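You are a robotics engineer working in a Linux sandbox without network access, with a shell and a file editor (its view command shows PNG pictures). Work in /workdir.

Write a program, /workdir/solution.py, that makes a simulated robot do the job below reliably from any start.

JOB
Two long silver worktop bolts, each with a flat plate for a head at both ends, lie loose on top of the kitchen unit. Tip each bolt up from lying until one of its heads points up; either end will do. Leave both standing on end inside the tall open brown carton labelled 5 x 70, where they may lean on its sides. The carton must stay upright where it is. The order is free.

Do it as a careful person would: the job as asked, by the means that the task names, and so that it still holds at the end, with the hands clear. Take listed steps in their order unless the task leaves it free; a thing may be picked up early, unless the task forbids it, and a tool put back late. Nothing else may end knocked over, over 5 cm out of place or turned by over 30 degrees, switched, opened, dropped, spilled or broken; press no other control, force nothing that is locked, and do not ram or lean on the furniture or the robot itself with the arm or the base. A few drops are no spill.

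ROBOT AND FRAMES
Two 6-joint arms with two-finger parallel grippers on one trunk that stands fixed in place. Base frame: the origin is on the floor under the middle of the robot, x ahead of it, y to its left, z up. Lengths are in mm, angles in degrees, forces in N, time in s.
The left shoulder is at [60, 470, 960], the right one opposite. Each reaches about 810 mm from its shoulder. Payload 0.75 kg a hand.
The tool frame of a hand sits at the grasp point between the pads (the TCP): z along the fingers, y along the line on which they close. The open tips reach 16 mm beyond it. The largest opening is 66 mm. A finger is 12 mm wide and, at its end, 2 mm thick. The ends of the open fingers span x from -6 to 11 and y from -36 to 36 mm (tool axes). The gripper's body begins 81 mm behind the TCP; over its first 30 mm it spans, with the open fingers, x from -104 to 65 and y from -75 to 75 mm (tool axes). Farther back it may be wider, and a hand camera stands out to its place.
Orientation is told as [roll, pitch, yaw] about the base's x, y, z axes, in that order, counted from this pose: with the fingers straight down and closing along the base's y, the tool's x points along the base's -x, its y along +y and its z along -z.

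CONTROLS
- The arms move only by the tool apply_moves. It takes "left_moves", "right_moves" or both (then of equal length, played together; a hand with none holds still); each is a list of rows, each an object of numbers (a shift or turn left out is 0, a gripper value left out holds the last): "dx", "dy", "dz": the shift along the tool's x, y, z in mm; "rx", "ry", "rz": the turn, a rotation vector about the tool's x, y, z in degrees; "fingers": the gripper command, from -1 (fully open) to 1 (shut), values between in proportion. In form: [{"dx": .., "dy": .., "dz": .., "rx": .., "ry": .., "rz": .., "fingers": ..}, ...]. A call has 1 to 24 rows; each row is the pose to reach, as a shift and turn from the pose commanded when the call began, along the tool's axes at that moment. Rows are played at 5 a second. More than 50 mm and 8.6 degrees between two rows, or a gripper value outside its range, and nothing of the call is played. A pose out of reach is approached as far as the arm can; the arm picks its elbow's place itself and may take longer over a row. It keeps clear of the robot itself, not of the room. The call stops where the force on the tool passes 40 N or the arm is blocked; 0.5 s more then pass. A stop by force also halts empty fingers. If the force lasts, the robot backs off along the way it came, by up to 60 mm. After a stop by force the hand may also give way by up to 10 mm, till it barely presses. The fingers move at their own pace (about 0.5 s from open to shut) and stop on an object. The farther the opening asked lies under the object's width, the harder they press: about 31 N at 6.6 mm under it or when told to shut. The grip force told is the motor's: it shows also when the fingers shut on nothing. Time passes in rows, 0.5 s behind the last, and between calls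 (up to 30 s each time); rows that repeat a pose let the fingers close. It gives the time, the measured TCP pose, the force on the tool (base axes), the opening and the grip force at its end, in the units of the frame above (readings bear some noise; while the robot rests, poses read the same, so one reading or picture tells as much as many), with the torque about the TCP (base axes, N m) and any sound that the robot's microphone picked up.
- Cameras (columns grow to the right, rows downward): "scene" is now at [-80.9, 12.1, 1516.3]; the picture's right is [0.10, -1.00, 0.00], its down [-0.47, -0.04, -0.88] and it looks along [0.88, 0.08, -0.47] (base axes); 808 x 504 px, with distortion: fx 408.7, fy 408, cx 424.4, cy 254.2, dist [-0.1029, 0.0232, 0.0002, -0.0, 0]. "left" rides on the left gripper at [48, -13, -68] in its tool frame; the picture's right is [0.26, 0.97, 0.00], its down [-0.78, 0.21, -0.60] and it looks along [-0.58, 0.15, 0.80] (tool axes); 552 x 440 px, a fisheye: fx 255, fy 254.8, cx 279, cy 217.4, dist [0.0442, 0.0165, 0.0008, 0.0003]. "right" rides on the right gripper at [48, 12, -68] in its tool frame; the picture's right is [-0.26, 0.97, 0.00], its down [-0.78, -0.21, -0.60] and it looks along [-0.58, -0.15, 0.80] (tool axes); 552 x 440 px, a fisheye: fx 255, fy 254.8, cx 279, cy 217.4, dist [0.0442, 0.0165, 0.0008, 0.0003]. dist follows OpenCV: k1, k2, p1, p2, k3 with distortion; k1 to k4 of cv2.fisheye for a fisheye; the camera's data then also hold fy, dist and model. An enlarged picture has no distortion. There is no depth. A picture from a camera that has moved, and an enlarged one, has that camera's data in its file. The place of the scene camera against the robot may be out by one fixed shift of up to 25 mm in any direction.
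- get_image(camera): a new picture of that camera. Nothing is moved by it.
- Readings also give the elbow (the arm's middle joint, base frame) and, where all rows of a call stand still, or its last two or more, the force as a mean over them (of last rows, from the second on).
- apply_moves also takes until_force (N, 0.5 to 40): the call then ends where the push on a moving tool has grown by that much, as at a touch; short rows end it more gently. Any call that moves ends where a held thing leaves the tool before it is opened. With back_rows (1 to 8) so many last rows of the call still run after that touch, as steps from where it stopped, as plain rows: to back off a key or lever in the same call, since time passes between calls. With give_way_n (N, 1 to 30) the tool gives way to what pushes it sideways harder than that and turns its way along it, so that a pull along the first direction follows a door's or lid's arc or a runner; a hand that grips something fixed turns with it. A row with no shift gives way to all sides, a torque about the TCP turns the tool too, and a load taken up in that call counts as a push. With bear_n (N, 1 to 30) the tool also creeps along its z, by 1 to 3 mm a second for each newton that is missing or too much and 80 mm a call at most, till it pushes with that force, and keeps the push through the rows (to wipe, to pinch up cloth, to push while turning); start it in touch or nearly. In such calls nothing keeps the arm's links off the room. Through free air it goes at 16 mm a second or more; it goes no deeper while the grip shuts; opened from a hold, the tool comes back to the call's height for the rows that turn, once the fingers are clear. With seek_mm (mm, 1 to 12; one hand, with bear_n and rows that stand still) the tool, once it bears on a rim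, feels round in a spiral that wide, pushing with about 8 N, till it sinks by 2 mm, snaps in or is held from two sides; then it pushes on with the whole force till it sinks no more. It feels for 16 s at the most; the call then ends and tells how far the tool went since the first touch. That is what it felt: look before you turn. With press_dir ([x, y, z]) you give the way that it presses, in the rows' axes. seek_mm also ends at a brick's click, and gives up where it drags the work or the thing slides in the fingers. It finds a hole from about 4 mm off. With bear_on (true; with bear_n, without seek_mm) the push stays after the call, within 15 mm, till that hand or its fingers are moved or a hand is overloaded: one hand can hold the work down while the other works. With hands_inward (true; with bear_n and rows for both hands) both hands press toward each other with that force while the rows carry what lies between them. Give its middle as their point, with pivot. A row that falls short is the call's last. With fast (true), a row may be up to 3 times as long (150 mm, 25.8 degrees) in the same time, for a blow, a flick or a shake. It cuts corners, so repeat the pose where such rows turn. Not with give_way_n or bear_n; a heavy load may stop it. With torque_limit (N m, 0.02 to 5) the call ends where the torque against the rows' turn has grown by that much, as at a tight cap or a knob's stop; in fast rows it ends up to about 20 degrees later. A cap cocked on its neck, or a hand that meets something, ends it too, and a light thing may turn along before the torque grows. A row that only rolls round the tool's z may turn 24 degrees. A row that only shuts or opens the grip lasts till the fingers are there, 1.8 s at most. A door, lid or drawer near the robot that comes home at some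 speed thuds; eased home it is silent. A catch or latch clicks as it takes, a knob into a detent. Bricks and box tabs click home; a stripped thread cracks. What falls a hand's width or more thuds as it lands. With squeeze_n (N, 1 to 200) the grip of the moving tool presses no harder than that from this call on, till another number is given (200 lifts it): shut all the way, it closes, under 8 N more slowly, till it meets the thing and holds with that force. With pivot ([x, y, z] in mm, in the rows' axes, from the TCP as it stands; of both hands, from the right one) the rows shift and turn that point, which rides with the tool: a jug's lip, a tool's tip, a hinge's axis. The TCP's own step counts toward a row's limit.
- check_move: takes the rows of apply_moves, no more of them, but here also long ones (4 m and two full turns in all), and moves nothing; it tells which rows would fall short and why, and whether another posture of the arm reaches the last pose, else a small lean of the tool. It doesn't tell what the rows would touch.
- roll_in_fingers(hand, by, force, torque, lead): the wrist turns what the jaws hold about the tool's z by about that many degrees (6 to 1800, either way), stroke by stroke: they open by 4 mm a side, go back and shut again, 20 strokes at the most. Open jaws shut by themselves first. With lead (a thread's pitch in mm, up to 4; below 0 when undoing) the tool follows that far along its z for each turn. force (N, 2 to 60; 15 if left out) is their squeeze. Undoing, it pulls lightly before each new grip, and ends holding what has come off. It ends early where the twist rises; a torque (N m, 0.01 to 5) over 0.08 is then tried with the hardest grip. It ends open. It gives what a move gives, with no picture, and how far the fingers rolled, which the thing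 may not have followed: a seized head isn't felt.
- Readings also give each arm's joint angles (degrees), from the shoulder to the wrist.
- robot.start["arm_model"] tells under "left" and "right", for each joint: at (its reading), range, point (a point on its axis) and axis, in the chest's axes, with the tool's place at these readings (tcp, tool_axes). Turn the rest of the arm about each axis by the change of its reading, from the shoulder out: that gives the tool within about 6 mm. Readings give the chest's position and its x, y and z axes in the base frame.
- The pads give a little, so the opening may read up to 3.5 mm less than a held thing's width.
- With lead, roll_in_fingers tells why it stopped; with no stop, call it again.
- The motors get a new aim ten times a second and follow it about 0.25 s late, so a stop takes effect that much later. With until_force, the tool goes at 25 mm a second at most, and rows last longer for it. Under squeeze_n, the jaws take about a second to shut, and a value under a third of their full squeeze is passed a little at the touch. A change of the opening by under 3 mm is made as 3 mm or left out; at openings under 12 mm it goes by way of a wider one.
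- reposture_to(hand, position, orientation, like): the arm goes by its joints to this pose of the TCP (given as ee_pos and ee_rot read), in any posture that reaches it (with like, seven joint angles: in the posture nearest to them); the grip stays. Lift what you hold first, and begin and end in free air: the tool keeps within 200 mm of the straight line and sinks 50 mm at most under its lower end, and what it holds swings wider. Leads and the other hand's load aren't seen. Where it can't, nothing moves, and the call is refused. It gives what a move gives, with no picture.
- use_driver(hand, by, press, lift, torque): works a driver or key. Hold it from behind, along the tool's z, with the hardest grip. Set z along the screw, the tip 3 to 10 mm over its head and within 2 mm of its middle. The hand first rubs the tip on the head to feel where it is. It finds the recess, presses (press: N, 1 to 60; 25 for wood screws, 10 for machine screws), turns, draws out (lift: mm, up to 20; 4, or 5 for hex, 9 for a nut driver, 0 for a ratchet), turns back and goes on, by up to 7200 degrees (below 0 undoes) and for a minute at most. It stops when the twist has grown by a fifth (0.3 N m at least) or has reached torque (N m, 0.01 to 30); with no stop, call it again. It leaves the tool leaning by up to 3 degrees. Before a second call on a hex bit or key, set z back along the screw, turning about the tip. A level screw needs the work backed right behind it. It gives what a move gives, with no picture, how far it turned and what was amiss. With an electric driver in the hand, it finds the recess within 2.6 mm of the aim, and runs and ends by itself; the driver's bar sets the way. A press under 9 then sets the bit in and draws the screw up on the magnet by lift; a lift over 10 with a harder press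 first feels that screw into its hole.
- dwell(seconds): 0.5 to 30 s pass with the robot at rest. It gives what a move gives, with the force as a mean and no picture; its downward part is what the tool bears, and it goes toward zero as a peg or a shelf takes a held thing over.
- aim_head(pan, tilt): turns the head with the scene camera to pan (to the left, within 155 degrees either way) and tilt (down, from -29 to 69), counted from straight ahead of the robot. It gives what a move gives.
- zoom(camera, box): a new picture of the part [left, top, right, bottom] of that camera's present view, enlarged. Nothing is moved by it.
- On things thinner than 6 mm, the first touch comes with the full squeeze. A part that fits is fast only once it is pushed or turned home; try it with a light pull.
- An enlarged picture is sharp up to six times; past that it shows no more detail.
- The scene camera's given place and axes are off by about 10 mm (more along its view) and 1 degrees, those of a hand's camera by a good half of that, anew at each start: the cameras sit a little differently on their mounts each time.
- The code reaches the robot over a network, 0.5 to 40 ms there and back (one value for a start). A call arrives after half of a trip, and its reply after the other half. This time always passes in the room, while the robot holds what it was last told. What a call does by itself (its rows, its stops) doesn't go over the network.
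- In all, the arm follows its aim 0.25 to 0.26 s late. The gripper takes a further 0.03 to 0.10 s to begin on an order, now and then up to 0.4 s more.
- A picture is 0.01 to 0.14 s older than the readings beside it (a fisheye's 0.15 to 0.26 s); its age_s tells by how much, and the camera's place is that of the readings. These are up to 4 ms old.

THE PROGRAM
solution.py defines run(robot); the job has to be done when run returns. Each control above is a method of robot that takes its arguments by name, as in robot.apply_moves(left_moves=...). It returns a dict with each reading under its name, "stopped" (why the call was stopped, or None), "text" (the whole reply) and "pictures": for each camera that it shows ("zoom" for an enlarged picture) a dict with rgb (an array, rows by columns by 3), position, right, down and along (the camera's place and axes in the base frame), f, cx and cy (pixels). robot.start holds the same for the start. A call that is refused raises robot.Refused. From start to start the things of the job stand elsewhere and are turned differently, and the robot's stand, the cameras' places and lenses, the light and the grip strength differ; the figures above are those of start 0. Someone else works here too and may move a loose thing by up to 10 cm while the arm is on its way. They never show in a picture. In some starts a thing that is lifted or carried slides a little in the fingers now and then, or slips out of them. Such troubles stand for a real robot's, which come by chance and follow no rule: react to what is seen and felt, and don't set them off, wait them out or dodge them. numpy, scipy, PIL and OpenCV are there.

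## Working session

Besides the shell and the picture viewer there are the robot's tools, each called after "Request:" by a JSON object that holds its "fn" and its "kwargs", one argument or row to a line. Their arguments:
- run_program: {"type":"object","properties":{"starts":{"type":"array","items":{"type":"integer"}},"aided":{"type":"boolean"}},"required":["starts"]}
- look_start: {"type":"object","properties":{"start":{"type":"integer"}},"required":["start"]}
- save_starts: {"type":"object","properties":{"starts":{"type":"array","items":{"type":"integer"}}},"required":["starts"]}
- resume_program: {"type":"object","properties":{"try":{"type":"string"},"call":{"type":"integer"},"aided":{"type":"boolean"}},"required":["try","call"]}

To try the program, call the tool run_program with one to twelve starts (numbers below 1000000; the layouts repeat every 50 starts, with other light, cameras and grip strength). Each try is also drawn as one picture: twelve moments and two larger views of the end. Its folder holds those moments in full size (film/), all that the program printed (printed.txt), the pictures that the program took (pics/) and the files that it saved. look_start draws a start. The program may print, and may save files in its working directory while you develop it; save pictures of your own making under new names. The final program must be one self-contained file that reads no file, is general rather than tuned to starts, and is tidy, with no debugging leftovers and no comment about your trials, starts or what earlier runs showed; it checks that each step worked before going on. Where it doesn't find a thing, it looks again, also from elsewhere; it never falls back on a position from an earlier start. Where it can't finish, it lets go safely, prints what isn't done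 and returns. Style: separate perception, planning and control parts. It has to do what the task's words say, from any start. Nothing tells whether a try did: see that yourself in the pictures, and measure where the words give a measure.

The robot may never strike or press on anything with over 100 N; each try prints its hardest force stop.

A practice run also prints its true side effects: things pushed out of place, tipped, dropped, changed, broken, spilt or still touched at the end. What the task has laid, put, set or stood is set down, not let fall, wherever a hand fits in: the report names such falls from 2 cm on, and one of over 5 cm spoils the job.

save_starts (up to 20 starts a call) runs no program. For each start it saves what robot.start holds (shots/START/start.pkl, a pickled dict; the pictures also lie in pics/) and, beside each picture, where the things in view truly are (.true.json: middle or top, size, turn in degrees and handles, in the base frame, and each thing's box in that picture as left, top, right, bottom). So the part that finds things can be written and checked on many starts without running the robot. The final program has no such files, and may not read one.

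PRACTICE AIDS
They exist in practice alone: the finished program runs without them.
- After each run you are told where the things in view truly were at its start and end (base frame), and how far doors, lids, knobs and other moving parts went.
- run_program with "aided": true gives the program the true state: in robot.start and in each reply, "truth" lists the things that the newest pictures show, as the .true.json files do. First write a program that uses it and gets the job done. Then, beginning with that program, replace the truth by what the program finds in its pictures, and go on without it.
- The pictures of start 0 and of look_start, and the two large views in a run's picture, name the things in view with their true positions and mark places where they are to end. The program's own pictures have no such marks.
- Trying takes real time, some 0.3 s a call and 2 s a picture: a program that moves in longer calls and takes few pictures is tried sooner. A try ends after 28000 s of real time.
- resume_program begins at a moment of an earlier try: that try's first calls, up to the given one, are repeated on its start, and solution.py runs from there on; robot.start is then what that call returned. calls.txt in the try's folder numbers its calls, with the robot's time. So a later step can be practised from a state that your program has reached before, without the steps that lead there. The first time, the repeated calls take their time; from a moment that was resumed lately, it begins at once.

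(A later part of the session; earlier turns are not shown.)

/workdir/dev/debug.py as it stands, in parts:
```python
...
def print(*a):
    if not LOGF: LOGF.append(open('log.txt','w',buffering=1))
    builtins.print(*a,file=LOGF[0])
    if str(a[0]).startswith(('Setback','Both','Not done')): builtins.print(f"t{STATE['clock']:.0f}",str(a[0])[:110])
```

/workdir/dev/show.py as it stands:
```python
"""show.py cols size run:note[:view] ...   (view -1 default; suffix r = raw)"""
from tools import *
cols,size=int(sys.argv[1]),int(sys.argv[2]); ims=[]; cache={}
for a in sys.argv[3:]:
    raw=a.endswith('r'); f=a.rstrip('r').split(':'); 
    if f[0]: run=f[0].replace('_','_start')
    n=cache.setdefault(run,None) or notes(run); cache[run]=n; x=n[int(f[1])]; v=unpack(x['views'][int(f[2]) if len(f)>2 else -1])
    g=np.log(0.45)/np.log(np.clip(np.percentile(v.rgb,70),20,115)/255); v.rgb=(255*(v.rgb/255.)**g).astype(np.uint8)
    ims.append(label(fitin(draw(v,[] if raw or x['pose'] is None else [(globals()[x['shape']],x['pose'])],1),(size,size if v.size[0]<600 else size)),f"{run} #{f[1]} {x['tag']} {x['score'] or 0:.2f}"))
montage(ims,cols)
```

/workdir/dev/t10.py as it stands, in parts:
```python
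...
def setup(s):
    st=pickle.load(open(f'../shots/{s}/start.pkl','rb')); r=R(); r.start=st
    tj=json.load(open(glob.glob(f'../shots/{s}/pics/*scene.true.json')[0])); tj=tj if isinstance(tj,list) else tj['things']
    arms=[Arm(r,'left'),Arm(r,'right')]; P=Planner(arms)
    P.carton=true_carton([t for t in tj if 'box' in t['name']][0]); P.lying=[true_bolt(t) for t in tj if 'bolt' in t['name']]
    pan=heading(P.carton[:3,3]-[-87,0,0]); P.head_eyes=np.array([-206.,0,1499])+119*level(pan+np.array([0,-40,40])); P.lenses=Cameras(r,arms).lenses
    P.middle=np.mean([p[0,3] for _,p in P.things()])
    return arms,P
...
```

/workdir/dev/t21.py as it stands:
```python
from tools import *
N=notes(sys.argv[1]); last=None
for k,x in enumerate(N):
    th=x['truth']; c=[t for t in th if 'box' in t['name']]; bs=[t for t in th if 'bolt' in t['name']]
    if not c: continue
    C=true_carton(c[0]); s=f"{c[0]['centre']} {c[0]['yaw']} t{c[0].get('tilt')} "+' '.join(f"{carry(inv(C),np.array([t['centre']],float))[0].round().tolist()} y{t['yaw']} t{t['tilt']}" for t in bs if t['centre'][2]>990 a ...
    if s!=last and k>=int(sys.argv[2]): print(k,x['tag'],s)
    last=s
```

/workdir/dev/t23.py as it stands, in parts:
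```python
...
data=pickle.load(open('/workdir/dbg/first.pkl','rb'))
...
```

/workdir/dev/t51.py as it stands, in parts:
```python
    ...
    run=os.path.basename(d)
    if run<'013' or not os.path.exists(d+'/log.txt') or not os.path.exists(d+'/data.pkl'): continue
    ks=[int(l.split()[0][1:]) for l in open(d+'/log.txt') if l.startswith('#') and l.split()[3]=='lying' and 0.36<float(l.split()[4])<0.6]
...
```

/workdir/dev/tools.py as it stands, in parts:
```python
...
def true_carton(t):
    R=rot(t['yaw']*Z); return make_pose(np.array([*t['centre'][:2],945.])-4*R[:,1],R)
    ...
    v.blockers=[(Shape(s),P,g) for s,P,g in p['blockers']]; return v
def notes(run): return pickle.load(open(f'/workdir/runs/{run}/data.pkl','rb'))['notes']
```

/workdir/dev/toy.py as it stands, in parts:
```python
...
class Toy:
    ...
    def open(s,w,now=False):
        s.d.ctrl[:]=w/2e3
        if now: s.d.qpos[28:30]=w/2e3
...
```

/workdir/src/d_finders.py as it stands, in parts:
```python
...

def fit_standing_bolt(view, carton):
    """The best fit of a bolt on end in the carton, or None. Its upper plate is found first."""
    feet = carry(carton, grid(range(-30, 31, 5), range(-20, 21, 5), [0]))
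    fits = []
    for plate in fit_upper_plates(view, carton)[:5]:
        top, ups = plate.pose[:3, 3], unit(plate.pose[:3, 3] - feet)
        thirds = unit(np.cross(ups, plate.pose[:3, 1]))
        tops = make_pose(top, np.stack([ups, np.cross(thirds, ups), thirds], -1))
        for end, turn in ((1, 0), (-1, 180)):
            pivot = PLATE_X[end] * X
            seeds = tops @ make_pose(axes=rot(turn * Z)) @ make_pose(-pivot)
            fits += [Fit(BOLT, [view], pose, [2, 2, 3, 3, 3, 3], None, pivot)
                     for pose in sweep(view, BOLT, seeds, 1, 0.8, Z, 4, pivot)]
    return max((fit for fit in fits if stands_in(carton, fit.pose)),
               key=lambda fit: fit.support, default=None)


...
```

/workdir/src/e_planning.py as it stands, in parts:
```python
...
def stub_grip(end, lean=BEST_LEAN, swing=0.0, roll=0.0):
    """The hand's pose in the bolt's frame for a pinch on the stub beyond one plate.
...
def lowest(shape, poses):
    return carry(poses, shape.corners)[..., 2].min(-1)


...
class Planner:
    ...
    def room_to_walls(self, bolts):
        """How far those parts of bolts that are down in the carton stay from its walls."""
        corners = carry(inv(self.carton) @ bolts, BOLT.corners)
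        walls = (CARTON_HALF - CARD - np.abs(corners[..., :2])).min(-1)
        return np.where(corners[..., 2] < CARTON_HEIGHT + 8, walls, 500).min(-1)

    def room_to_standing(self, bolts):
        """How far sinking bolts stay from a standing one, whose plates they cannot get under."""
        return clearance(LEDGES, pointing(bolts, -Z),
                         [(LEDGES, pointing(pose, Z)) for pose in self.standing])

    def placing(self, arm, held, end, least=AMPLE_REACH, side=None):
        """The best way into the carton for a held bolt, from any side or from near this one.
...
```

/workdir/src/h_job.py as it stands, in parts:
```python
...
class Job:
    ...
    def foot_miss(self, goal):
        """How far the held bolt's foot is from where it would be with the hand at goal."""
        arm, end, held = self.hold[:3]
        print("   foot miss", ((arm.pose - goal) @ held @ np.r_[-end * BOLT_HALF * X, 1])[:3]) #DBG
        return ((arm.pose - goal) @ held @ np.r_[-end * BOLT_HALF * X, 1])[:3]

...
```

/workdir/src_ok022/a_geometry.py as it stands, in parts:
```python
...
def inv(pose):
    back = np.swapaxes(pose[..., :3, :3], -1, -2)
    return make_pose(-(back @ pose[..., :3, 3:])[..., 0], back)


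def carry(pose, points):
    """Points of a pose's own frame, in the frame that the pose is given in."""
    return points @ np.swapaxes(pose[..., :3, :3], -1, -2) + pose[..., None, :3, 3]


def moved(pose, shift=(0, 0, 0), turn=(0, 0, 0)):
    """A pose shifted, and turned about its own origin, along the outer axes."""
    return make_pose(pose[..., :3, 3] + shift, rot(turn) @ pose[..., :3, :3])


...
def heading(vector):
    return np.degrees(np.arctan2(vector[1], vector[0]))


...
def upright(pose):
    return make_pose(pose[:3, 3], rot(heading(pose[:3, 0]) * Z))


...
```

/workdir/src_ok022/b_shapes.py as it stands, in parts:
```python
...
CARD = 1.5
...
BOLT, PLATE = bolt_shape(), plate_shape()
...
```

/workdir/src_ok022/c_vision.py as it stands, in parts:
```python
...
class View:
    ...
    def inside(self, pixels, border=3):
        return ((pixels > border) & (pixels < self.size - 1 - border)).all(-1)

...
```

```bash
cd /workdir/dev; cat > t54.py <<'EOF'
"""final rest of both bolts, and the lowering's foot misses"""
from tools import *
import re,os
for d in sorted(glob.glob('/workdir/runs/'+sys.argv[1])):
    if not os.path.exists(d+'/data.pkl'): continue
    N=notes(os.path.basename(d)); L=open(d+'/log.txt').read().splitlines()
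    st=[x for x in N if x['tag']=='standing']
    if not st: continue
    th=st[-1]['truth']; c=[t for t in th if 'box' in t['name']]; bs=[t for t in th if 'bolt' in t['name']]
    c0=[t for t in N[0]['truth'] if 'box' in t['name']][0]
    C=true_carton(c[0]); s=' '.join(str(carry(inv(C),np.array([t['centre']],float))[0].round().astype(int).tolist()) for t in bs)
    pl=[re.sub(r'\s+',' ',l.split('sight')[0][8:]+l[l.index('foot')+4:]).replace('[ ','[').replace('[[','[').replace(']]',']') for l in L if l.startswith('placing')]
    fm=[]
    for k,l in enumerate(L):
        if l.startswith('lookout') and 'foot miss' in L[k-1]: fm.append(L[k-1].split()[-1].strip(']')+('F' if any('farther' in m for m in L[k-4:k]) else ''))
    print(os.path.basename(d)[:3],os.path.basename(d)[9:],s,'box',np.round(np.subtract(c[0]['centre'],c0['centre'])[:2]),round((c[0]['yaw']-c0['yaw']+180)%360-180),'h',fm,'|',' | '.join(pl))
EOF
(python t54.py '02[45]_*' > /tmp/o0.txt 2>&1 &  python t54.py '02[67]_*' > /tmp/o1.txt 2>&1; wait); cat /tmp/o0.txt /tmp/o1.txt
```

```text
024 100 [23, -9, 76] [-21, -7, 76] box [0. 0.] 0 h ['0.5', '1.9'] | -0.12 [-14.1 4.8 1.5] up [-7.4 -10.7 134.4] | -0.35 [17. 0.5 6. ] up [4.4 -6.5 134.8]
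024 106 [-13, 6, 74] [-22, -8, 76] box [0. 0.] 0 h ['-1.2', '0.3'] | -0.16 [-13.4 5. 3. ] up [-7.4 -10.7 134.4] | -0.27 [8.5 0.5 3. ] up [2.2 -6.5 134.8]
024 107 [-27, 7, 76] [25, -7, 76] box [0. 0.] 0 h ['0.1', '2.6'] | -0.28 [16.3 3.9 3. ] up [7.4 -10.7 134.4] | -0.26 [-19.2 -0.4 1.5] up [-4.4 -6.5 134.8]
024 112 [21, -6, 76] [83, 147, 8] box [0. 0.] 0 h ['-1.3'] | -0.21 [11.6 5.3 4.5] up [7.4 -10.7 134.4]
024 113 [-19, -3, 77] [20, -3, 76] box [0. 0.] 0 h ['-0.8', '0.9'] | -0.24 [11.7 5.3 4.5] up [7.4 -10.7 134.4] | -0.46 [-15.1 0.9 1.5] up [-4.4 -6.5 134.8]
024 114 [21, -8, 77] [-23, -6, 76] box [0. 1.] 0 h ['-1.8', '0.5'] | -0.21 [-13.5 4.9 4.5] up [-7.4 -10.7 134.4] | -0.17 [16.9 0.5 1.5] up [4.4 -6.5 134.8]
024 115 [-17, -13, 77] [22, -5, 76] box [-1. -2.] 0 h ['2.9', '-0.7'] | -0.05 [-9.6 -3.1 1.5] up [-7.4 -10.7 134.4] | -0.29 [15.2 0.9 1.5] up [4.4 -6.5 134.8]
024 116 [-20, -5, 76] [21, -4, 76] box [0. 0.] 0 h ['-1.3', ''] | -0.09 [12.1 5.3 3. ] up [7.4 -10.7 134.4] | -0.2 [-15.7 0.8 1.5] up [-4.4 -6.5 134.8]
024 117 [22, -4, 76] [-18, -12, 76] box [0. 0.] 0 h ['-0.4', '-3.9'] | -0.83 [16.8 3.6 3. ] up [7.4 -10.7 134.4] | -0.8 [-11.9 -5.9 6. ] up [-4.4 -6.5 134.8]
024 118 [13, -11, 76] [-16, 6, 76] box [0. 0.] 0 h ['1.3', '2.7'] | -0.14 [-8. -2.6 1.5] up [-7.4 10.7 134.4] | -0.47 [17.6 -5.5 1.5] up [0. -0. 135.]
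024 119 [19, -13, 76] [-24, -6, 76] box [0. 0.] 1 h ['', '0.6'] | -0.15 [8.9 -1.4 1.5] up [7.4 -10.7 134.4] | -0.37 [-17.8 0.2 4.5] up [-4.4 -6.5 134.8]
024 120 [25, -5, 76] [-20, -6, 76] box [0. 0.] 0 h ['-0.9', '-1.4'] | -0.07 [15.8 4.1 3. ] up [7.4 -10.7 134.4] | -0.23 [-13.2 0.9 3. ] up [-4.4 -6.5 134.8]
025 112 [19, 6, 76] [-14, -7, 76] box [0. 0.] 0 h ['1.3', '1.9'] | -0.25 [9.8 -5.1 1.5] up [7.4 10.7 134.4] | -0.29 [-17.5 -5.6 1.5] up [0. 0. 135.]
025 118 [-19, 5, 76] [17, -8, 76] box [0. 0.] 0 h ['-1.9', '0.8'] | -0.12 [8.8 4.6 4.5] up [7.4 -10.7 134.4] | -0.31 [-12.8 -0.8 1.5] up [-4.4 6.5 134.8]
025 121 [21, -4, 76] [-19, -9, 76] box [0. 0.] 0 h ['0.7', '-0.3'] | -0.15 [-8.5 -0.2 3. ] up [-7.4 -10.7 134.4] | -0.65 [19.3 -0.5 4.5] up [4.4 -6.5 134.8] | -0.7 [14.6 1. 3. ] up [4.4 -6.5 134.8]
025 122 [3, 4, 76] [-16, 10, 77] box [0. 0.] 0 h ['1.2', '2.9F'] | -0.09 [8. 2.8 1.5] up [7.4 -10.7 134.4] | -1.28 [-19.1 -0.4 1.5] up [-4.4 -6.5 134.8] | -0.8 [-16.7 13.2 1.5] up [0.9 -12.1 134.5]
025 123 [20, -2, 76] [-17, -6, 76] box [0. 0.] 0 h ['1.2', '0.2'] | 0.0 [-9.4 5. 1.5] up [-7.4 -10.7 134.4] | -0.35 [19.9 -5.6 1.5] up [0. -0. 135.]
025 124 [-21, -4, 76] [24, -6, 76] box [ 0. -1.] 0 h ['', '0.6'] | -0.06 [-13. 5.1 3. ] up [-7.4 -10.7 134.4] | -0.08 [16.4 0.7 1.5] up [4.4 -6.5 134.8]
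025 125 [20, -15, 76] [12, 147, -377] box [0. 0.] 0 h ['-0.6'] | -0.12 [9.5 -2.8 4.5] up [7.4 -10.7 134.4]
025 126 [-14, -4, 75] [13, -9, 76] box [0. 0.] 0 h ['2.4', '1.3'] | -0.12 [8. 1.8 4.5] up [7.4 -10.7 134.4] | -0.58 [-15.7 10.3 4.5] up [3.2 -11.7 134.5]
025 127 [-22, -4, 76] [19, -13, 76] box [0. 0.] 0 h ['-2.1', '-0.6'] | -0.46 [-13.6 4.9 3. ] up [-7.4 -10.7 134.4] | -0.77 [16.5 -12.7 1.5] up [0. 0. 135.]
025 128 [-16, -5, 76] [24, 9, 77] box [0. 0.] 0 h ['0.8', '1.4'] | -0.18 [-8.3 3.7 1.5] up [-7.4 -10.7 134.4] | -0.38 [18.5 -0.1 3. ] up [4.4 -6.5 134.8] | -0.31 [19.2 -0.4 1.5] up [4.4 -6.5 134.8]
025 129 [-24, -7, 76] [21, -9, 76] box [ 0. -1.] 0 h ['3.3F', '2.4'] | -0.04 [-16.6 3.7 1.5] up [-7.4 -10.7 134.4] | -0.27 [9. 0.1 1.5] up [14.2 -8. 134. ]
025 150 [24, -9, 76] [-21, -7, 76] box [0. 0.] 0 h ['0.8', '-0.4'] | -0.15 [-11.8 5.3 3. ] up [-7.4 -10.7 134.4] | -0.24 [16.7 0.6 3. ] up [4.4 -6.5 134.8]
026 153 [-80, 200, 8] [-15, -8, 76] box [0. 0.] 0 h ['0.9'] | -0.06 [-8.1 1.5 3. ] up [-7.4 -10.7 134.4]
026 158 [21, -6, 76] [-21, -4, 76] box [0. 0.] 0 h ['-3.1', '-3.1'] | -0.12 [-12.4 5.2 4.5] up [-7.4 -10.7 134.4] | -0.24 [15.4 0.9 4.5] up [4.4 -6.5 134.8]
026 161 [23, -5, 76] [-18, -7, 75] box [0. 0.] 0 h ['-0.2', '2.5'] | -1.3 [15.6 4.2 4.5] up [7.4 -10.7 134.4] | -1.73 [-0. 0.5 7.5] up [11.7 -9.3 134.2]
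026 167 [19, -3, 76] [-3, -5, 75] box [0. 0.] 0 h ['-0.8', ''] | -0.95 [10.5 5.3 3. ] up [7.4 -10.7 134.4] | -1.19 [-15.7 7.1 1.5] up [4.4 -11.3 134.5]
026 168 [-20, -13, 80] [16, -10, 76] box [1. 0.] 0 h ['-2.4', '0.6'] | -0.14 [8.5 4.1 4.5] up [7.4 -10.7 134.4] | -0.27 [-12.8 0.9 6. ] up [-4.4 -6.5 134.8]
026 169 [19, -10, 76] [-25, -5, 76] box [0. 0.] 1 h ['2.8', '0.5'] | -0.15 [8.2 0.8 3. ] up [7.4 -10.7 134.4] | -0.31 [-17.8 0.2 3. ] up [-4.4 -6.5 134.8]
026 171 [24, -6, 76] [-20, -11, 76] box [0. 0.] 0 h ['-0.9', '-0.1'] | -0.15 [-8.5 -0.4 3. ] up [-7.4 -10.7 134.4] | -0.38 [19. -0.3 1.5] up [4.4 -6.5 134.8]
026 172 [18, -10, 76] [-22, -3, 76] box [0. 0.] 1 h ['-1.5', '-0.6F'] | -0.2 [8.4 0. 6. ] up [7.4 -10.7 134.4] | -1.2 [-18.7 -0.2 1.5] up [-4.4 -6.5 134.8]
026 175 [20, -14, 76] [-23, -2, 75] box [1. 1.] -1 h ['-1.2', '3.5F'] | -0.18 [9.3 -2.3 6. ] up [7.4 -10.7 134.4] | -0.55 [-18.5 -0.1 1.5] up [-4.4 -6.5 134.8]
026 177 [-24, -4, 76] [20, -15, 76] box [0. 0.] 0 h ['-0.5', '1.2'] | -0.47 [-14.2 4.7 1.5] up [-7.4 -10.7 134.4] | -0.66 [12.3 -6.7 1.5] up [4.4 -6.5 134.8]
026 179 [-27, -9, 76] [20, -7, 76] box [0. 0.] 0 h ['1.1', '0.2'] | -0.15 [-16.4 3.8 4.5] up [-7.4 -10.7 134.4] | -0.29 [9.3 -0.2 1.5] up [14.2 -7.7 134. ]
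027 153 [24, -3, 84] [5, -7, 76] box [0. 0.] 0 h ['0.6', 'F'] | -0.06 [-8. 2.2 3. ] up [-7.4 -10.7 134.4] | -0.46 [20.2 -5.7 1.5] up [-0. 0. 135.]
027 159 [23, -3, 75] [-20, -7, 76] box [ 0. -1.] 0 h ['2.4', '1.5'] | -0.16 [15.1 4.4 4.5] up [7.4 -10.7 134.4] | -0.28 [-13.3 1. 1.5] up [-4.4 -6.5 134.8]
027 200 [22, -8, 76] [-19, -6, 76] box [0. 0.] 0 h ['2.5', '-1.1'] | -0.09 [-11.7 5.3 1.5] up [-7.4 -10.7 134.4] | -0.3 [14.6 1. 4.5] up [4.4 -6.5 134.8]
027 201 [-15, -11, 75] [7, -9, 75] box [0. 0.] 0 h ['0.2', ''] | -0.08 [-8.5 -0.4 3. ] up [-7.4 -10.7 134.4] | -0.31 [22.5 -6.4 1.5] up [-0. 0. 135.]
027 202 [17, -6, 76] [-24, -7, 77] box [-1. -2.] 0 h ['2.9', '-0.7'] | -0.06 [8. 2.2 3. ] up [7.4 -10.7 134.4] | -0.68 [-18.7 -0.2 1.5] up [-4.4 -6.5 134.8]
027 203 [25, -11, 76] [-14, -9, 76] box [0. 0.] 0 h ['1.3', '-1.7'] | -0.06 [-8.2 0.6 3. ] up [-7.4 -10.7 134.4] | -0.45 [22.8 -6.6 1.5] up [-0. 0. 135.]
027 204 [-16, -4, 76] [19, -3, 76] box [0. 0.] -1 h ['', '-0.2'] | -0.06 [-9.4 5. 3. ] up [-7.4 -10.7 134.4] | -0.83 [21.8 -6.1 1.5] up [0. 0. 135.]
027 205 [-19, -2, 76] [16, -8, 76] box [0. 0.] 0 h ['0.2', '1.3'] | -0.11 [-12.2 5.3 1.5] up [-7.4 -10.7 134.4] | -0.48 [11.1 -1.2 1.5] up [4.4 -6.5 134.8]
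027 206 [-8, -9, 76] [-26, -6, 76] box [2. 1.] -3 h ['-1.2', '4.4F'] | -0.15 [-13.4 5. 3. ] up [-7.4 -10.7 134.4] | -2.26 [-17.4 0.3 1.5] up [-4.4 -6.5 134.8]
027 207 [-24, -8, 76] [21, -6, 76] box [0. 0.] 0 h ['-0.5', '-0.1'] | -0.33 [-16.2 3.9 3. ] up [-7.4 -10.7 134.4] | -0.53 [18.1 0. 6. ] up [4.4 -6.5 134.8]
027 208 [19, -4, 76] [-20, -4, 76] box [0. 0.] 0 h ['-1.5', '0.4'] | -0.06 [-12.6 5.2 3. ] up [-7.4 -10.7 134.4] | -0.21 [19.7 -5.6 1.5] up [0. -0. 135.]
027 209 [22, -3, 75] [-21, -6, 76] box [ 0. -1.] 0 h ['-0.4F', '0.6'] | -0.2 [14.8 4.5 4.5] up [7.4 -10.7 134.4] | -0.56 [-17.8 -5.5 1.5] up [0. -0. 135.]
```

```bash
cd /workdir/dev; time (python t10.py $(seq 0 2 28) > /tmp/p0.txt 2>&1 &  python t10.py $(seq 1 2 29) > /tmp/p1.txt 2>&1; wait); cat /tmp/p0.txt /tmp/p1.txt | sed 's/ lift.* lean/ lean/; s/HAND.*roll/HAND roll/' | cut -c1-170; cp /tmp/p0.txt /tmp/p0_old.txt; cp /tmp/p1.txt /tmp/p1_old.txt
```

```text
Still running in the background as job /tmp/bash_jobs.1000/ca4170db7fe5 (pid 18288).
```

```bash
cat /tmp/bash_jobs.1000/ca4170db7fe5/stdout /tmp/bash_jobs.1000/ca4170db7fe5/stderr; cd /workdir; sed -n '/^deliver/,$p' runs/027_start206/log.txt | grep -v register | cut -c1-130 | tail -42; cd dev; python t21.py 027_start206 30
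```

```text
mount 0.56 [ 1.6 -3.7 -0.3]
mount 0.67 [ 4.   1.3 -5.3]
0 [490.  13.] 133
     l-1 -0.45 (2.4s) lean25 own -0.09 oth -inf foot[-14, 5, 2] slant9 room12/500~ side120 sight0.80
     r-1 -1.24 (22.9s) lean25 own -inf oth -1.24 HAND roll76 (0.5s)~ foot[15, 1, 3] slant9 room9/11~ side110 sight0.87
mount 0.71 [-3.3  2.8  3.1]
mount 0.72 [-2.8  4.9  4.3]
2 [ 371. -193.] -65
     r-1 -0.06 (4.1s) lean25 own -0.06 oth -1.45 foot[8, 3, 3] slant0 room14/500~ side240 sight0.87~
     l+1 -1.30 (31.1s) lean25 own -1.62 oth -1.30 HAND roll52 (0.5s)~ foot[-21, -6, 1] slant0 room12/5~ side280 sight0.93
mount 0.77 [ 2.4  0.2 -0.4]
mount 0.73 [-1.3  9.8 -2.3]
4 [430. -33.] -69
     r-1 -0.06 (3.6s) lean25 own -0.06 oth -1.34 foot[9, 5, 3] slant0 room12/500~ side250 sight0.87
     l+1 -0.32 (28.2s) lean25 own -0.32 oth -1.33 foot[-20, -1, 3] slant0 room10/7 side110 sight0.87
mount 0.67 [ 2.7 -4.1 -0.9]
mount 0.7 [ 8.   7.2 -1.4]
6 [400. -70.] 115
     l-1 -0.15 (2.6s) lean25 own -0.15 oth -1.41 foot[-13, 5, 3] slant9 room12/500~ side100 sight0.80
     r-1 -1.17 (22.2s) lean25 own -1.82 oth -1.17 HAND roll52 (0.3s)~~ foot[16, 1, 1] slant9 room11/11 side100 sight0.80
mount 0.67 [-4.4 -1.   3.6]
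mount 0.73 [-2.1 -0.7  2.5]
8 [412.  22.] -90
     l+1 -0.07 (5.8s) lean25 own -0.07 oth -1.10 foot[15, 5, 1] slant0 room13/500~ side100 sight0.87
     r+1 -0.21 (47.7s) lean25 own -0.21 oth -1.08 foot[-15, 1, 2] slant9 room10/7~ side250 sight0.87~
mount 0.71 [-2.1  4.   2.5]
mount 0.72 [-0.3  1.8  5.1]
10 [385.   8.] 44
     r+1 -0.06 (3.2s) lean25 own -0.06 oth -inf foot[11, 5, 3] slant0 room12/500~ side250 sight0.87
     l-1 -1.12 (19.5s) lean25 own -inf oth -1.12 HAND roll52 (0.5s)~~ foot[-13, 1, 2] slant0 room10/6 side260 sight0.87
mount 0.69 [-5.2  5.3  7.5]
mount 0.7 [  8.1  -0.6 -12.6]
12 [434.  39.] 34
     r+1 -0.15 (3.1s) lean25 own -0.15 oth -inf foot[10, 5, 3] slant9 room10/500~ side250 sight0.87
     l+1 -1.20 (18.0s) lean25 own -inf oth -1.20 HAND roll52 (0.4s)~~ foot[-13, 1, 2] slant9 room10/6 side250 sight0.87
mount 0.7 [-11.    5.1   1.6]
mount 0.78 [-1.2  5.   1.9]
14 [417. -35.] 114
     l+1 -0.51 (2.7s) lean25 own -0.09 oth -1.53 foot[-14, 5, 1] slant9 room12/500~ side100 sight0.80
     r-1 -1.17 (18.7s) lean25 own -2.03 oth -1.17 HAND roll52 (0.4s)~~ foot[17, 1, 2] slant9 room12/11 side100 sight0.80
mount 0.77 [ 4.7 -5.5 -3.4]
mount 0.74 [ 3.   2.5 -2.5]
16 [441.  49.] -90
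     l+1 -0.06 (5.4s) lean25 own -0.06 oth -1.15 foot[12, 5, 3] slant0 room12/500 side110 sight0.87
     r-1 -0.27 (21.8s) lean25 own -0.27 oth -1.14 foot[-15, 1, 2] slant9 room11/5~ side250 sight0.87~
mount 0.72 [  8.2  -1.4 -10.8]
mount 0.77 [1.7 4.2 3.3]
18 [431.  29.] 157
     l+1 -0.06 (4.9s) lean25 own -0.06 oth -inf foot[9, 4, 3] slant0 room13/500~ side110 sight0.87
     r+1 -1.77 (17.4s) lean25 own -inf oth -1.47 HAND roll76 (0.5s)~ foot[-16, 6, 7] slant0 room13/8~ side110 sight0.87
mount 0.68 [ 8.5 -5.1 -6.7]
mount 0.74 [ 0.3 -1.  -1.7]
20 [445. -40.] -103
     r-1 -0.12 (6.4s) lean25 own -0.12 oth -1.15 foot[15, 4, 4] slant0 room13/500 side250 sight0.87
     l-1 -0.23 (46.6s) lean25 own -0.23 oth -1.15 foot[-15, 1, 3] slant9 room12/9 side100 sight0.87
mount 0.64 [ 0.6 -3.3  5.7]
mount 0.73 [ 7.8 -2.   1.9]
22 [399.  24.] -4
     r+1 -0.24 (2.8s) lean25 own -0.09 oth -2.24 foot[8, -2, 1] slant0 room15/500~ side240 sight0.80
     l-1 -1.37 (32.8s) lean25 own -1.37 oth -1.54 foot[-19, 0, 3] slant17 room13/6~ side180 sight0.00 WATCH -0.67 [  59. -152.  176.] (0.4s)~
mount 0.73 [ 2.2  0.1 -5.8]
mount 0.73 [ 1.3  0.1 -5.8]
24 [ 394. -179.] 30
     r+1 -0.06 (3.6s) lean25 own -0.06 oth -inf foot[-11, 5, 3] slant0 room12/500~ side240 sight0.80
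     l-1 -1.46 (21.9s) lean25 own -inf oth -1.26 HAND roll52 (0.4s)~ foot[18, 5, 1] slant0 room12/10~ side240 sight0.80
mount 0.68 [ 0.6  2.2 -5. ]
mount 0.71 [-5.5 -4.9  1.4]
26 [409.  25.] 174
     l+1 -0.06 (3.9s) lean25 own -0.06 oth -2.66 foot[8, 0, 3] slant0 room17/500~ side100 sight0.87
     r+1 -1.41 (22.6s) lean25 own -4.60 oth -1.41 HAND roll76 (0.2s)~ foot[-12, -6, 3] slant9 room9/4~ side90 sight0.87
mount 0.63 [0.2 1.7 5. ]
mount 0.67 [ 6.2  0.9 -6. ]
28 [509.   8.] -83
     r+1 -0.19 (5.1s) lean25 own -0.19 oth -1.11 foot[-10, -5, 1] slant9 room10/500~ side240 sight0.87
     l-1 -1.54 (31.0s) lean25 own -0.34 oth -1.30 foot[15, 1, 2] slant9 room11/4~ side120 sight0.87~
mount 0.7 [ 1.3 -0.7 -0.1]
mount 0.73 [-4.3 -6.   4.4]
1 [ 394. -149.] -75
     r+1 -0.06 (3.1s) lean25 own -0.06 oth -1.38 foot[9, 5, 3] slant0 room13/500~ side240 sight0.87
     l+1 -0.47 (31.6s) lean25 own -0.47 oth -1.19 foot[-19, 0, 3] slant17 room9/5 side100 sight0.87
mount 0.72 [-0.7  0.6  0.6]
mount 0.7 [-3.4 -4.1  8.8]
3 [374.  52.] 159
     l-1 -0.06 (3.2s) lean25 own -0.06 oth -inf foot[8, 1, 3] slant0 room16/500~ side90 sight0.87
     r-1 -2.07 (27.7s) lean25 own -inf oth -1.66 HAND roll52 (0.6s)~ foot[-16, 10, 7] slant0 room9/4~ side90 sight0.87
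mount 0.74 [ 4.3 -0.5 -1.4]
mount 0.73 [4.8 3.  5.8]
5 [ 435. -134.] -127
     r-1 -0.16 (2.7s) lean25 own -0.16 oth -1.38 foot[-12, 5, 3] slant0 room12/500~ side210 sight0.60~
     l-1 -0.99 (28.3s) lean20 own -0.84 oth -1.35 foot[12, 0, 11] slant17 room7/5 side100 sight0.87
mount 0.59 [-3.7  1.   4.1]
mount 0.7 [-0.1 -4.   2.8]
7 [478.  -1.] 87
     r-1 -0.24 (2.1s) lean25 own -0.24 oth -1.33 foot[-16, 4, 3] slant17 room13/500 side270 sight0.73
     l+1 -0.36 (19.1s) lean25 own -0.36 oth -1.55 foot[19, 0, 3] slant17 room13/16~ side90 sight0.73
mount 0.69 [ 3.7 -0.7 -1.5]
mount 0.79 [-5.5  2.6  8.6]
9 [ 440. -104.] -111
     r+1 -0.16 (3.7s) lean25 own -0.16 oth -1.24 foot[-9, 5, 3] slant0 room12/500~ side210 sight0.60~
     l+1 -1.26 (25.3s) lean25 own -0.90 oth -1.17 foot[7, 1, 9] slant17 room7/3~ side100 sight0.87
mount 0.69 [ 4.7 -6.3 -1.4]
mount 0.65 [-3.5  4.8 -4.9]
11 [ 393. -229.] 143
     r+1 -1.39 (3.2s) lean25 own -1.39 oth -inf foot[15, 4, 3] slant9 room13/500~ side150 sight0.00 WATCH -0.78 [  1. 242. 180.] (0.9s)~
     l+1 -3.50 (18.2s) lean15 own -2.18 oth -4.11 foot[8, 1, 7] slant24 room8/-3~ side130 sight0.60
mount 0.73 [-2.1 -4.2  3.2]
mount 0.72 [ 7.8 -1.  -7.8]
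13 [409.  31.] -63
     l+1 -0.09 (2.5s) lean25 own -0.09 oth -1.15 foot[12, 5, 3] slant0 room12/500~ side140 sight0.67~
     r-1 -0.38 (26.2s) lean25 own -0.38 oth -1.35 foot[-16, 1, 2] slant17 room11/5~ side280 sight0.87
mount 0.68 [-8.4 -3.5  2. ]
mount 0.68 [-8.9 -0.1 -1.6]
15 [370.  13.] -61
     r-1 -0.06 (4.3s) lean25 own -0.06 oth -1.15 foot[-9, 5, 3] slant0 room12/500~ side260 sight0.87
     l+1 -0.55 (27.5s) lean25 own -0.55 oth -1.16 foot[20, -6, 1] slant0 room12/4~ side140 sight0.53~
mount 0.68 [-7.3  0.6  2.5]
mount 0.65 [ 1.1  1.9 -8.4]
17 [ 373. -196.] 179
     r-1 -0.82 (3.4s) lean25 own -0.82 oth -1.44 foot[17, 4, 4] slant0 room14/500~ side180 sight0.40~
     l+1 -2.04 (18.1s) lean20 own -1.01 oth -2.01 foot[-12, -5, 3] slant17 room7/6~ side100 sight0.80
mount 0.74 [ 1.8 -4.5  0.3]
mount 0.74 [ 2.9 -4.9 -4.2]
19 [435.  51.] -40
     r+1 -0.15 (4.2s) lean25 own -0.15 oth -1.23 foot[8, 1, 3] slant9 room13/500 side250 sight0.87
     l+1 -0.34 (27.5s) lean25 own -0.34 oth -1.60 foot[-22, -6, 1] slant0 room7/8~ side150 sight0.60~
mount 0.7 [  8.9  -1.3 -10.8]
mount 0.68 [ 5.4 -0.4 -0.6]
21 [427. -43.] -154
     r-1 -0.40 (3.9s) lean25 own -0.40 oth -1.15 foot[16, 4, 4] slant24 room13/500~ side210 sight0.73~
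     l-1 -0.55 (23.4s) lean25 own -0.19 oth -1.65 foot[-12, -6, 1] slant9 room13/7 side110 sight0.87
mount 0.65 [ 0.5 -1.3 -5.5]
mount 0.72 [ 0.5  4.7 -8.5]
23 [382.  -7.] -121
     l+1 -0.06 (4.7s) lean25 own -0.06 oth -1.18 foot[-9, 5, 3] slant0 room12/500~ side100 sight0.87
     r-1 -0.32 (31.4s) lean25 own -0.32 oth -1.36 foot[16, 1, 3] slant9 room12/5 side220 sight0.73~
mount 0.75 [-2.  -1.6 -1.7]
mount 0.74 [ 5.8 -7.9 -9.5]
25 [384.   6.] -25
     r+1 -0.06 (4.2s) lean25 own -0.06 oth -1.45 foot[8, 0, 3] slant0 room17/500 side260 sight0.87
     l+1 -0.71 (66.0s) lean25 own -0.69 oth -1.44 foot[-19, 0, 3] slant0 room13/4~ side150 sight0.40~
mount 0.67 [1.9 1.9 0.7]
mount 0.71 [ 0.1 -2.1 -2.2]
27 [ 440. -179.] -154
     r+1 -0.53 (3.6s) lean25 own -0.53 oth -2.23 foot[-13, 5, 3] slant0 room12/500~ side190 sight0.53~
     l-1 -1.73 (23.4s) lean15 own -1.06 oth -1.48 foot[11, -4, 6] slant17 room8/8 side100 sight0.80
mount 0.72 [ 4.9  1.4 -2.6]
mount 0.63 [-7.1 -4.3  0.1]
29 [ 375. -152.] 97
     r+1 -0.08 (4.1s) lean25 own -0.08 oth -1.33 foot[14, 5, 2] slant0 room12/500~ side290 sight0.87~
     l-1 -1.02 (16.9s) lean20 own -0.50 oth -1.16 foot[-9, 0, 6] slant17 room13/6~ side90 sight0.80

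real	10m34.289s
user	20m59.002s
sys	0m1.284s
#35 c97 t152 before hand 0.60 n173 [ 0.2  2.2  2.2  0.1 -1.5  0. ]
#36 c101 t156 before hand 0.57 n164 [ 0.6  1.1 -1.2  0.2  2.5 -0.1]
#37 c105 t160 before hand 0.61 n163 [ 1.   1.1 -0.5 -0.   0.2  0.2]
pinch miss: out, up, aside [ 0.7  1.  -3.6] 
opening 5.0
#38 c109 t165 in hand 0.80 n154 [-1.  -1.4 -1.6  0.9 -0.   0.9]
held [-0.1  0.1  0.4 -1.8  0.3  0.6]
deliver right -2.2 -2.51
#39 c113 t176 in hand 0.75 n149 [ 1.1  0.  -0.8  3.4  0.   1.4]
held [-0.7  0.9 -0.9 -5.4  0.3  0.4]
   shown [95, 162, 163]
#43 c119 t183 stereo 0.73 n409 [-1.9 -3.6  0.5  2.6  5.8 -6.9]
   vs truth: centre [ 1.8 -0.7 -1.6] tilt 61.6 117
slide [ 1.2  2.6 -3.2]
placing -2.26 sight 0.87 side 290.0 foot [[-17.4   0.3   1.5]] up [ -4.4  -6.5 134.8]
#44 c125 t193 in hand 0.76 n143 [ 1.  -0.8 -1.8  1.9 -0.1 -0. ]
held [-0.5  1.2 -2.2 -7.2 -1.8  0.3]
   shown [139, 124, 134]
#48 c131 t200 stereo 0.72 n390 [-0.9 -1.8  0.3 -0.3 -0.1 -0.5]
   vs truth: centre [ 1.8 -0.4 -0.7] tilt 66.2 114
   foot miss [ 1.1  0.7 -0.3]
   shown [85, 61, 80]
#52 c138 t210 stereo 0.78 n231 [-1.2  0.1  0.5 -0.5  0.5 -1.2]
   vs truth: centre [ 0.1 -0.3 -0. ] tilt 66.2 114
   foot miss [-0.8 -0.8  1.3]
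   shown [7, 0, 1]
#56 c145 t220 stereo 0.36 n10 [ 0.5  1.4 -0.1  0.   0.   0. ]
   foot miss [-0.3  5.1 14.4]
   foot miss [-0.3  5.1 14.4]
   farther in
   foot miss [-1.1  4.9  4.6]
   foot miss [0.7 2.  4.4]
lookout right -1.08
#57 c155 t243 peek 0.72 n157 [-5.9 16.4  5.8 -4.6 -1.7 -0.4]
#58 c156 t243 standing 0.74 n148 
    support 73 foot 6.7
   vs truth: centre [-0.6  0.5  0.3] tilt 82.7 96
#59 c156 t243 standing 0.71 n93 
    support 46 foot 4.2
   vs truth: centre [-0.4  0.6  0.1] tilt 81.3 85
#60 c160 t259 carton again 0.82 n156 [ 1.2  0.1  0.2  0.6 -0.6 -2.6]
Both bolts stand in the carton.
39 in hand [396.0, -72.0, 1047.0] 115.0 t0 [-120.0, 15.0, 245.0] y111.0 t117 [-21.0, -7.0, 76.0] y155.0 t85
44 in hand [396.0, -72.0, 1047.0] 115.0 t0 [-34.0, 5.0, 236.0] y108.0 t114 [-21.0, -7.0, 76.0] y155.0 t85
49 register [396.0, -72.0, 1047.0] 115.0 t0 [-5.0, 3.0, 170.0] y109.0 t114 [-21.0, -7.0, 76.0] y155.0 t85
53 register [397.0, -73.0, 1047.0] 115.0 t0 [-11.0, -6.0, 91.0] y101.0 t94 [-23.0, -6.0, 76.0] y167.0 t86
57 peek [398.0, -71.0, 1047.0] 112.0 t0 [-8.0, -9.0, 76.0] y149.0 t96 [-26.0, -6.0, 76.0] y167.0 t85
```

```bash
cd /workdir; grep -n 'pick\|deliver\|placing\|support\|standing' runs/027_start206/log.txt | cut -c1-150; cd dev; cat > t55.py <<'EOF'
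"""planner state at the first peek of a run: worths for the second bolt"""
from t10 import *
run=sys.argv[1]; s=int(run.split('start')[1])%50
arms,P=setup(s); N=notes(run)
k=[i for i,x in enumerate(N) if x['tag']=='standing'][0]
C=upright([x for x in N[:k] if x['tag'].startswith('carton') and x['tag']!='carton before hand'][-1]['pose']); B=N[k]['pose']
sh=P.carton[:3,3]-C[:3,3]; P.carton=moved(C,sh); B=moved(B,sh); foot=lowest(BOLT,B)-P.table; B=moved(B,(CARD-foot)*Z); P.standing=[B]; P.lying=[]
L=inv(P.carton)@B; print('first',carry(L,np.outer([55,-62],X)),'plate dir',heading(L[:3,1])%180)
for A in arms:
    for end in (1,-1):
        held=inv(stub_grip(end)); t=time.time(); pl=P.placing(A,held,end)
        if pl.worth==-np.inf: print(A.side,end,'none'); continue
        L=inv(P.carton)@pl.bolt; foot=L[:3,3]-75*end*L[:3,0]
        print(A.side,end,f'{pl.worth:.2f} side{pl.side} foot{foot} up{135*end*L[:3,0]} room{P.room_to_walls(pl.inside@held).min():.0f}/{P.room_to_standing(np.linspace(np.vstack([[pl.above],pl.inside,pl.down[:-1]])@held,np.vstack([pl.inside,pl.down])@held,7)).min():.0f} {time.time()-t:.1f}s')
EOF
python t55.py 027_start206; python t55.py 027_start153
```

```text
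8:pick left -1 -0.15 [0. 0. 0.]
18:deliver left -0.15 -1.42
28:placing -0.15 sight 0.8 side 100.0 foot [[-13.4   5.    3. ]] up [ -7.4 -10.7 134.4]
55:#30 c84 t121 standing 0.79 n101 
56:    support 58 foot 4.0
60:pick right -1 -2.19 [0. 0. 0.]
70:deliver right -2.2 -2.51
80:placing -2.26 sight 0.87 side 290.0 foot [[-17.4   0.3   1.5]] up [ -4.4  -6.5 134.8]
109:#58 c156 t243 standing 0.74 n148 
110:    support 73 foot 6.7
112:#59 c156 t243 standing 0.71 n93 
113:    support 46 foot 4.2
mount 0.67 [ 2.7 -4.1 -0.9]
mount 0.7 [ 8.   7.2 -1.4]
first [[  7.8 -10.4  21.5]
 [-26.6 -12.2 133.3]] plate dir 77.20610814339987
left 1 -1.37 side90.0 foot[-9.4  5.5  3. ] up[ 10.9  -5.2 134.5] room8/-2 1.5s
left -1 -1.31 side90.0 foot[0.  5.5 3. ] up[ 10.9  -5.2 134.5] room12/-1 1.6s
right 1 -2.25 side290.0 foot[-18.6  -0.2   3. ] up[ -4.4  -6.5 134.8] room12/-5 1.2s
right -1 -2.21 side290.0 foot[-18.6  -0.2   3. ] up[ -4.4  -6.5 134.8] room13/-5 1.2s
mount 0.72 [-0.7  0.6  0.6]
mount 0.7 [-3.4 -4.1  8.8]
first [[ -7.9  -0.2  21.7]
 [-21.2 -14.8 137. ]] plate dir 26.4441703639275
left 1 -0.47 side150.0 foot[22.3 -6.3  1.5] up[ -0.   0. 135.] room8/5 2.0s
left -1 -0.44 side150.0 foot[22.3 -6.3  1.5] up[ -0.   0. 135.] room8/6 1.9s
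right 1 none
right -1 none
```

```bash
cd /workdir/dev; grep -A2 -h ' standing ' ../runs/02[4-7]_start*/log.txt | grep 'vs truth' | awk '{gsub(/[\[\]]/," "); x=$4;y=$5; if (x*x+y*y>9) print}' ; for f in ../runs/02[2-7]_start*/log.txt; do grep -m1 -A2 ' standing ' $f | tr '\n' ' ' | awk -v f=$f '{s=$0; gsub(/[\[\]]/," "); for(i=1;i<=NF;i++) if($i=="centre"){x=$(i+1);y=$(i+2)}; if (x*x+y*y>6) print f, s}'; done; python show.py 3 480 027_206:30:0r 027_206:30:0 027_206:58:0r
```

```text
   vs truth: centre   3.4 -3.9 -1.6  tilt 77.5 97
   vs truth: centre  -6.7  3.3 -0.5  tilt 85.1 96
   vs truth: centre  -6.6  4.7 -0.5  tilt 85.5 97
   vs truth: centre  2.  7.  0.2  tilt 82.2 86
   vs truth: centre  -14.8   8.5  -1.8  tilt 73.5 79
   vs truth: centre   4.   1.6 -0.5  tilt 78.2 98
   vs truth: centre  -2.4 -2.1 -0.2  tilt 79.8 82
   vs truth: centre   3.6 -1.5  0.5  tilt 86.1 90
   vs truth: centre  -2.9 -7.3 -0.7  tilt 77.3 97
   vs truth: centre   3.3 -1.2 -0.3  tilt 79.1 99
   vs truth: centre  -5.5 -3.8  0.   tilt 80.9 97
   vs truth: centre  -0.8 -3.   0.3  tilt 82.8 91
   vs truth: centre   5.5 -2.2  0.5  tilt 84.8 90
   vs truth: centre  -2.1 -2.4  0.4  tilt 84.3 96
   vs truth: centre  13.7  8.4 -2.4  tilt 71.7 96
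   vs truth: centre  -1.6  3.9  0.2  tilt 82.3 87
   vs truth: centre  -0.3 -4.7  0.5  tilt 86.6 90
   vs truth: centre  -1.4 -4.2 -0.7  tilt 77.2 99
   vs truth: centre  -0.1 -5.4  0.1  tilt 81.9 96
   vs truth: centre   -0.7 -10.7  -1.4  tilt 74.5 95
   vs truth: centre  -8.6 -8.  -0.9  tilt 76.5 96
   vs truth: centre  -1.4 -7.4 -0.6  tilt 77.6 96
   vs truth: centre   7.7  0.7 -1.   tilt 76.0 99
   vs truth: centre  -3.8  0.3  0.3  tilt 83.1 95
   vs truth: centre  -1.8  3.4  0.   tilt 80.9 85
   vs truth: centre  -2.5 -3.1 -7.9  tilt 81.5 97
   vs truth: centre  3.8 7.  0.5  tilt 85.9 96
   vs truth: centre  -8.9  7.3  1.5  tilt 85.4 101
   vs truth: centre  -3.8 -2.5  0.4  tilt 83.5 99
   vs truth: centre  -2.9  1.2  0.5  tilt 85.7 95
   vs truth: centre  -4.1 -2.6  0.2  tilt 82.2 90
   vs truth: centre   4.6 -1.1 -0.8  tilt 76.8 88
   vs truth: centre  -1.9 13.5 -2.   tilt 72.8 85
   vs truth: centre   3.8 -5.6  0.3  tilt 83.0 90
   vs truth: centre  6.6 2.1 0.4  tilt 84.3 90
../runs/022_start62/log.txt #29 c82 t119 standing 0.71 n135      support 63 foot 12.4    vs truth: centre [-7.4  3.3 -0.2] tilt 79.5 98 
../runs/022_start63/log.txt #37 c111 t157 standing 0.73 n101      support 50 foot -2.5    vs truth: centre [-2.9 -3.3 -0.5] tilt 86.0 96 
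../runs/022_start64/log.txt #29 c84 t117 standing 0.74 n146      support 71 foot 4.5    vs truth: centre [ 2.2 -3.7 -0.6] tilt 84.2 94 
../runs/022_start67/log.txt #61 c182 t238 standing 0.68 n134      support 58 foot 2.9    vs truth: centre [0.6 4.5 0.5] tilt 85.0 95 
../runs/022_start71/log.txt #43 c116 t156 standing 0.75 n105      support 55 foot 6.8    vs truth: centre [-2.2  1.2 -0.1] tilt 80.2 96 
../runs/023_start103/log.txt #29 c81 t112 standing 0.77 n108      support 59 foot -3.2    vs truth: centre [ 5.4 -0.6  0.4] tilt 83.7 98 
../runs/023_start104/log.txt #36 c103 t141 standing 0.67 n140      support 59 foot 4.8    vs truth: centre [ 4.  -3.  -0.2] tilt 79.7 98 
../runs/023_start105/log.txt #29 c78 t108 standing 0.83 n105      support 64 foot -2.8    vs truth: centre [6.3 6.  0.1] tilt 81.4 89 
../runs/023_start106/log.txt #84 c205 t293 standing 0.47 n155      support 30 foot 11.4    vs truth: centre [ 1.2 -4.2  1.9] tilt 67.4 66 
../runs/023_start109/log.txt #29 c77 t103 standing 0.74 n132      support 65 foot -3.3    vs truth: centre [ 0.5 -4.3 -0.4] tilt 78.4 96 
../runs/024_start115/log.txt #31 c87 t123 standing 0.78 n104      support 58 foot 3.6    vs truth: centre [-6.7  3.3 -0.5] tilt 85.1 96 
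../runs/024_start119/log.txt #29 c83 t116 standing 0.65 n152      support 59 foot 9.9    vs truth: centre [ 2.2  1.2 -0.1] tilt 80.2 98 
../runs/025_start121/log.txt #48 c147 t204 standing 0.64 n132      support 51 foot 1.2    vs truth: centre [ 3.3 -1.2 -0.3] tilt 79.1 99 
../runs/025_start122/log.txt #42 c125 t167 standing 0.76 n163      support 82 foot -1.6    vs truth: centre [-0.8 -3.   0.3] tilt 82.8 91 
../runs/025_start127/log.txt #39 c116 t158 standing 0.67 n164      support 66 foot -1.5    vs truth: centre [-1.6  3.9  0.2] tilt 82.3 87 
../runs/026_start168/log.txt #34 c90 t123 standing 0.65 n111      support 45 foot -3.0    vs truth: centre [-8.6 -8.  -0.9] tilt 76.5 96 
../runs/026_start169/log.txt #29 c84 t122 standing 0.58 n163      support 51 foot 12.5    vs truth: centre [ 7.7  0.7 -1. ] tilt 76.0 99 
../runs/026_start177/log.txt #37 c102 t139 standing 0.69 n162      support 71 foot 0.6    vs truth: centre [-1.8  3.4  0. ] tilt 80.9 85 
../runs/027_start203/log.txt #30 c82 t114 standing 0.78 n124      support 67 foot 0.5    vs truth: centre [ 0.  -2.5 -0.4] tilt 78.5 96 
../runs/027_start204/log.txt #37 c106 t148 standing 0.81 n108      support 63 foot -3.2    vs truth: centre [-4.1 -2.6  0.2] tilt 82.2 90 
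../runs/027_start206/log.txt #30 c84 t121 standing 0.79 n101      support 58 foot 4.0    vs truth: centre [-1.9 13.5 -2. ] tilt 72.8 85 
```

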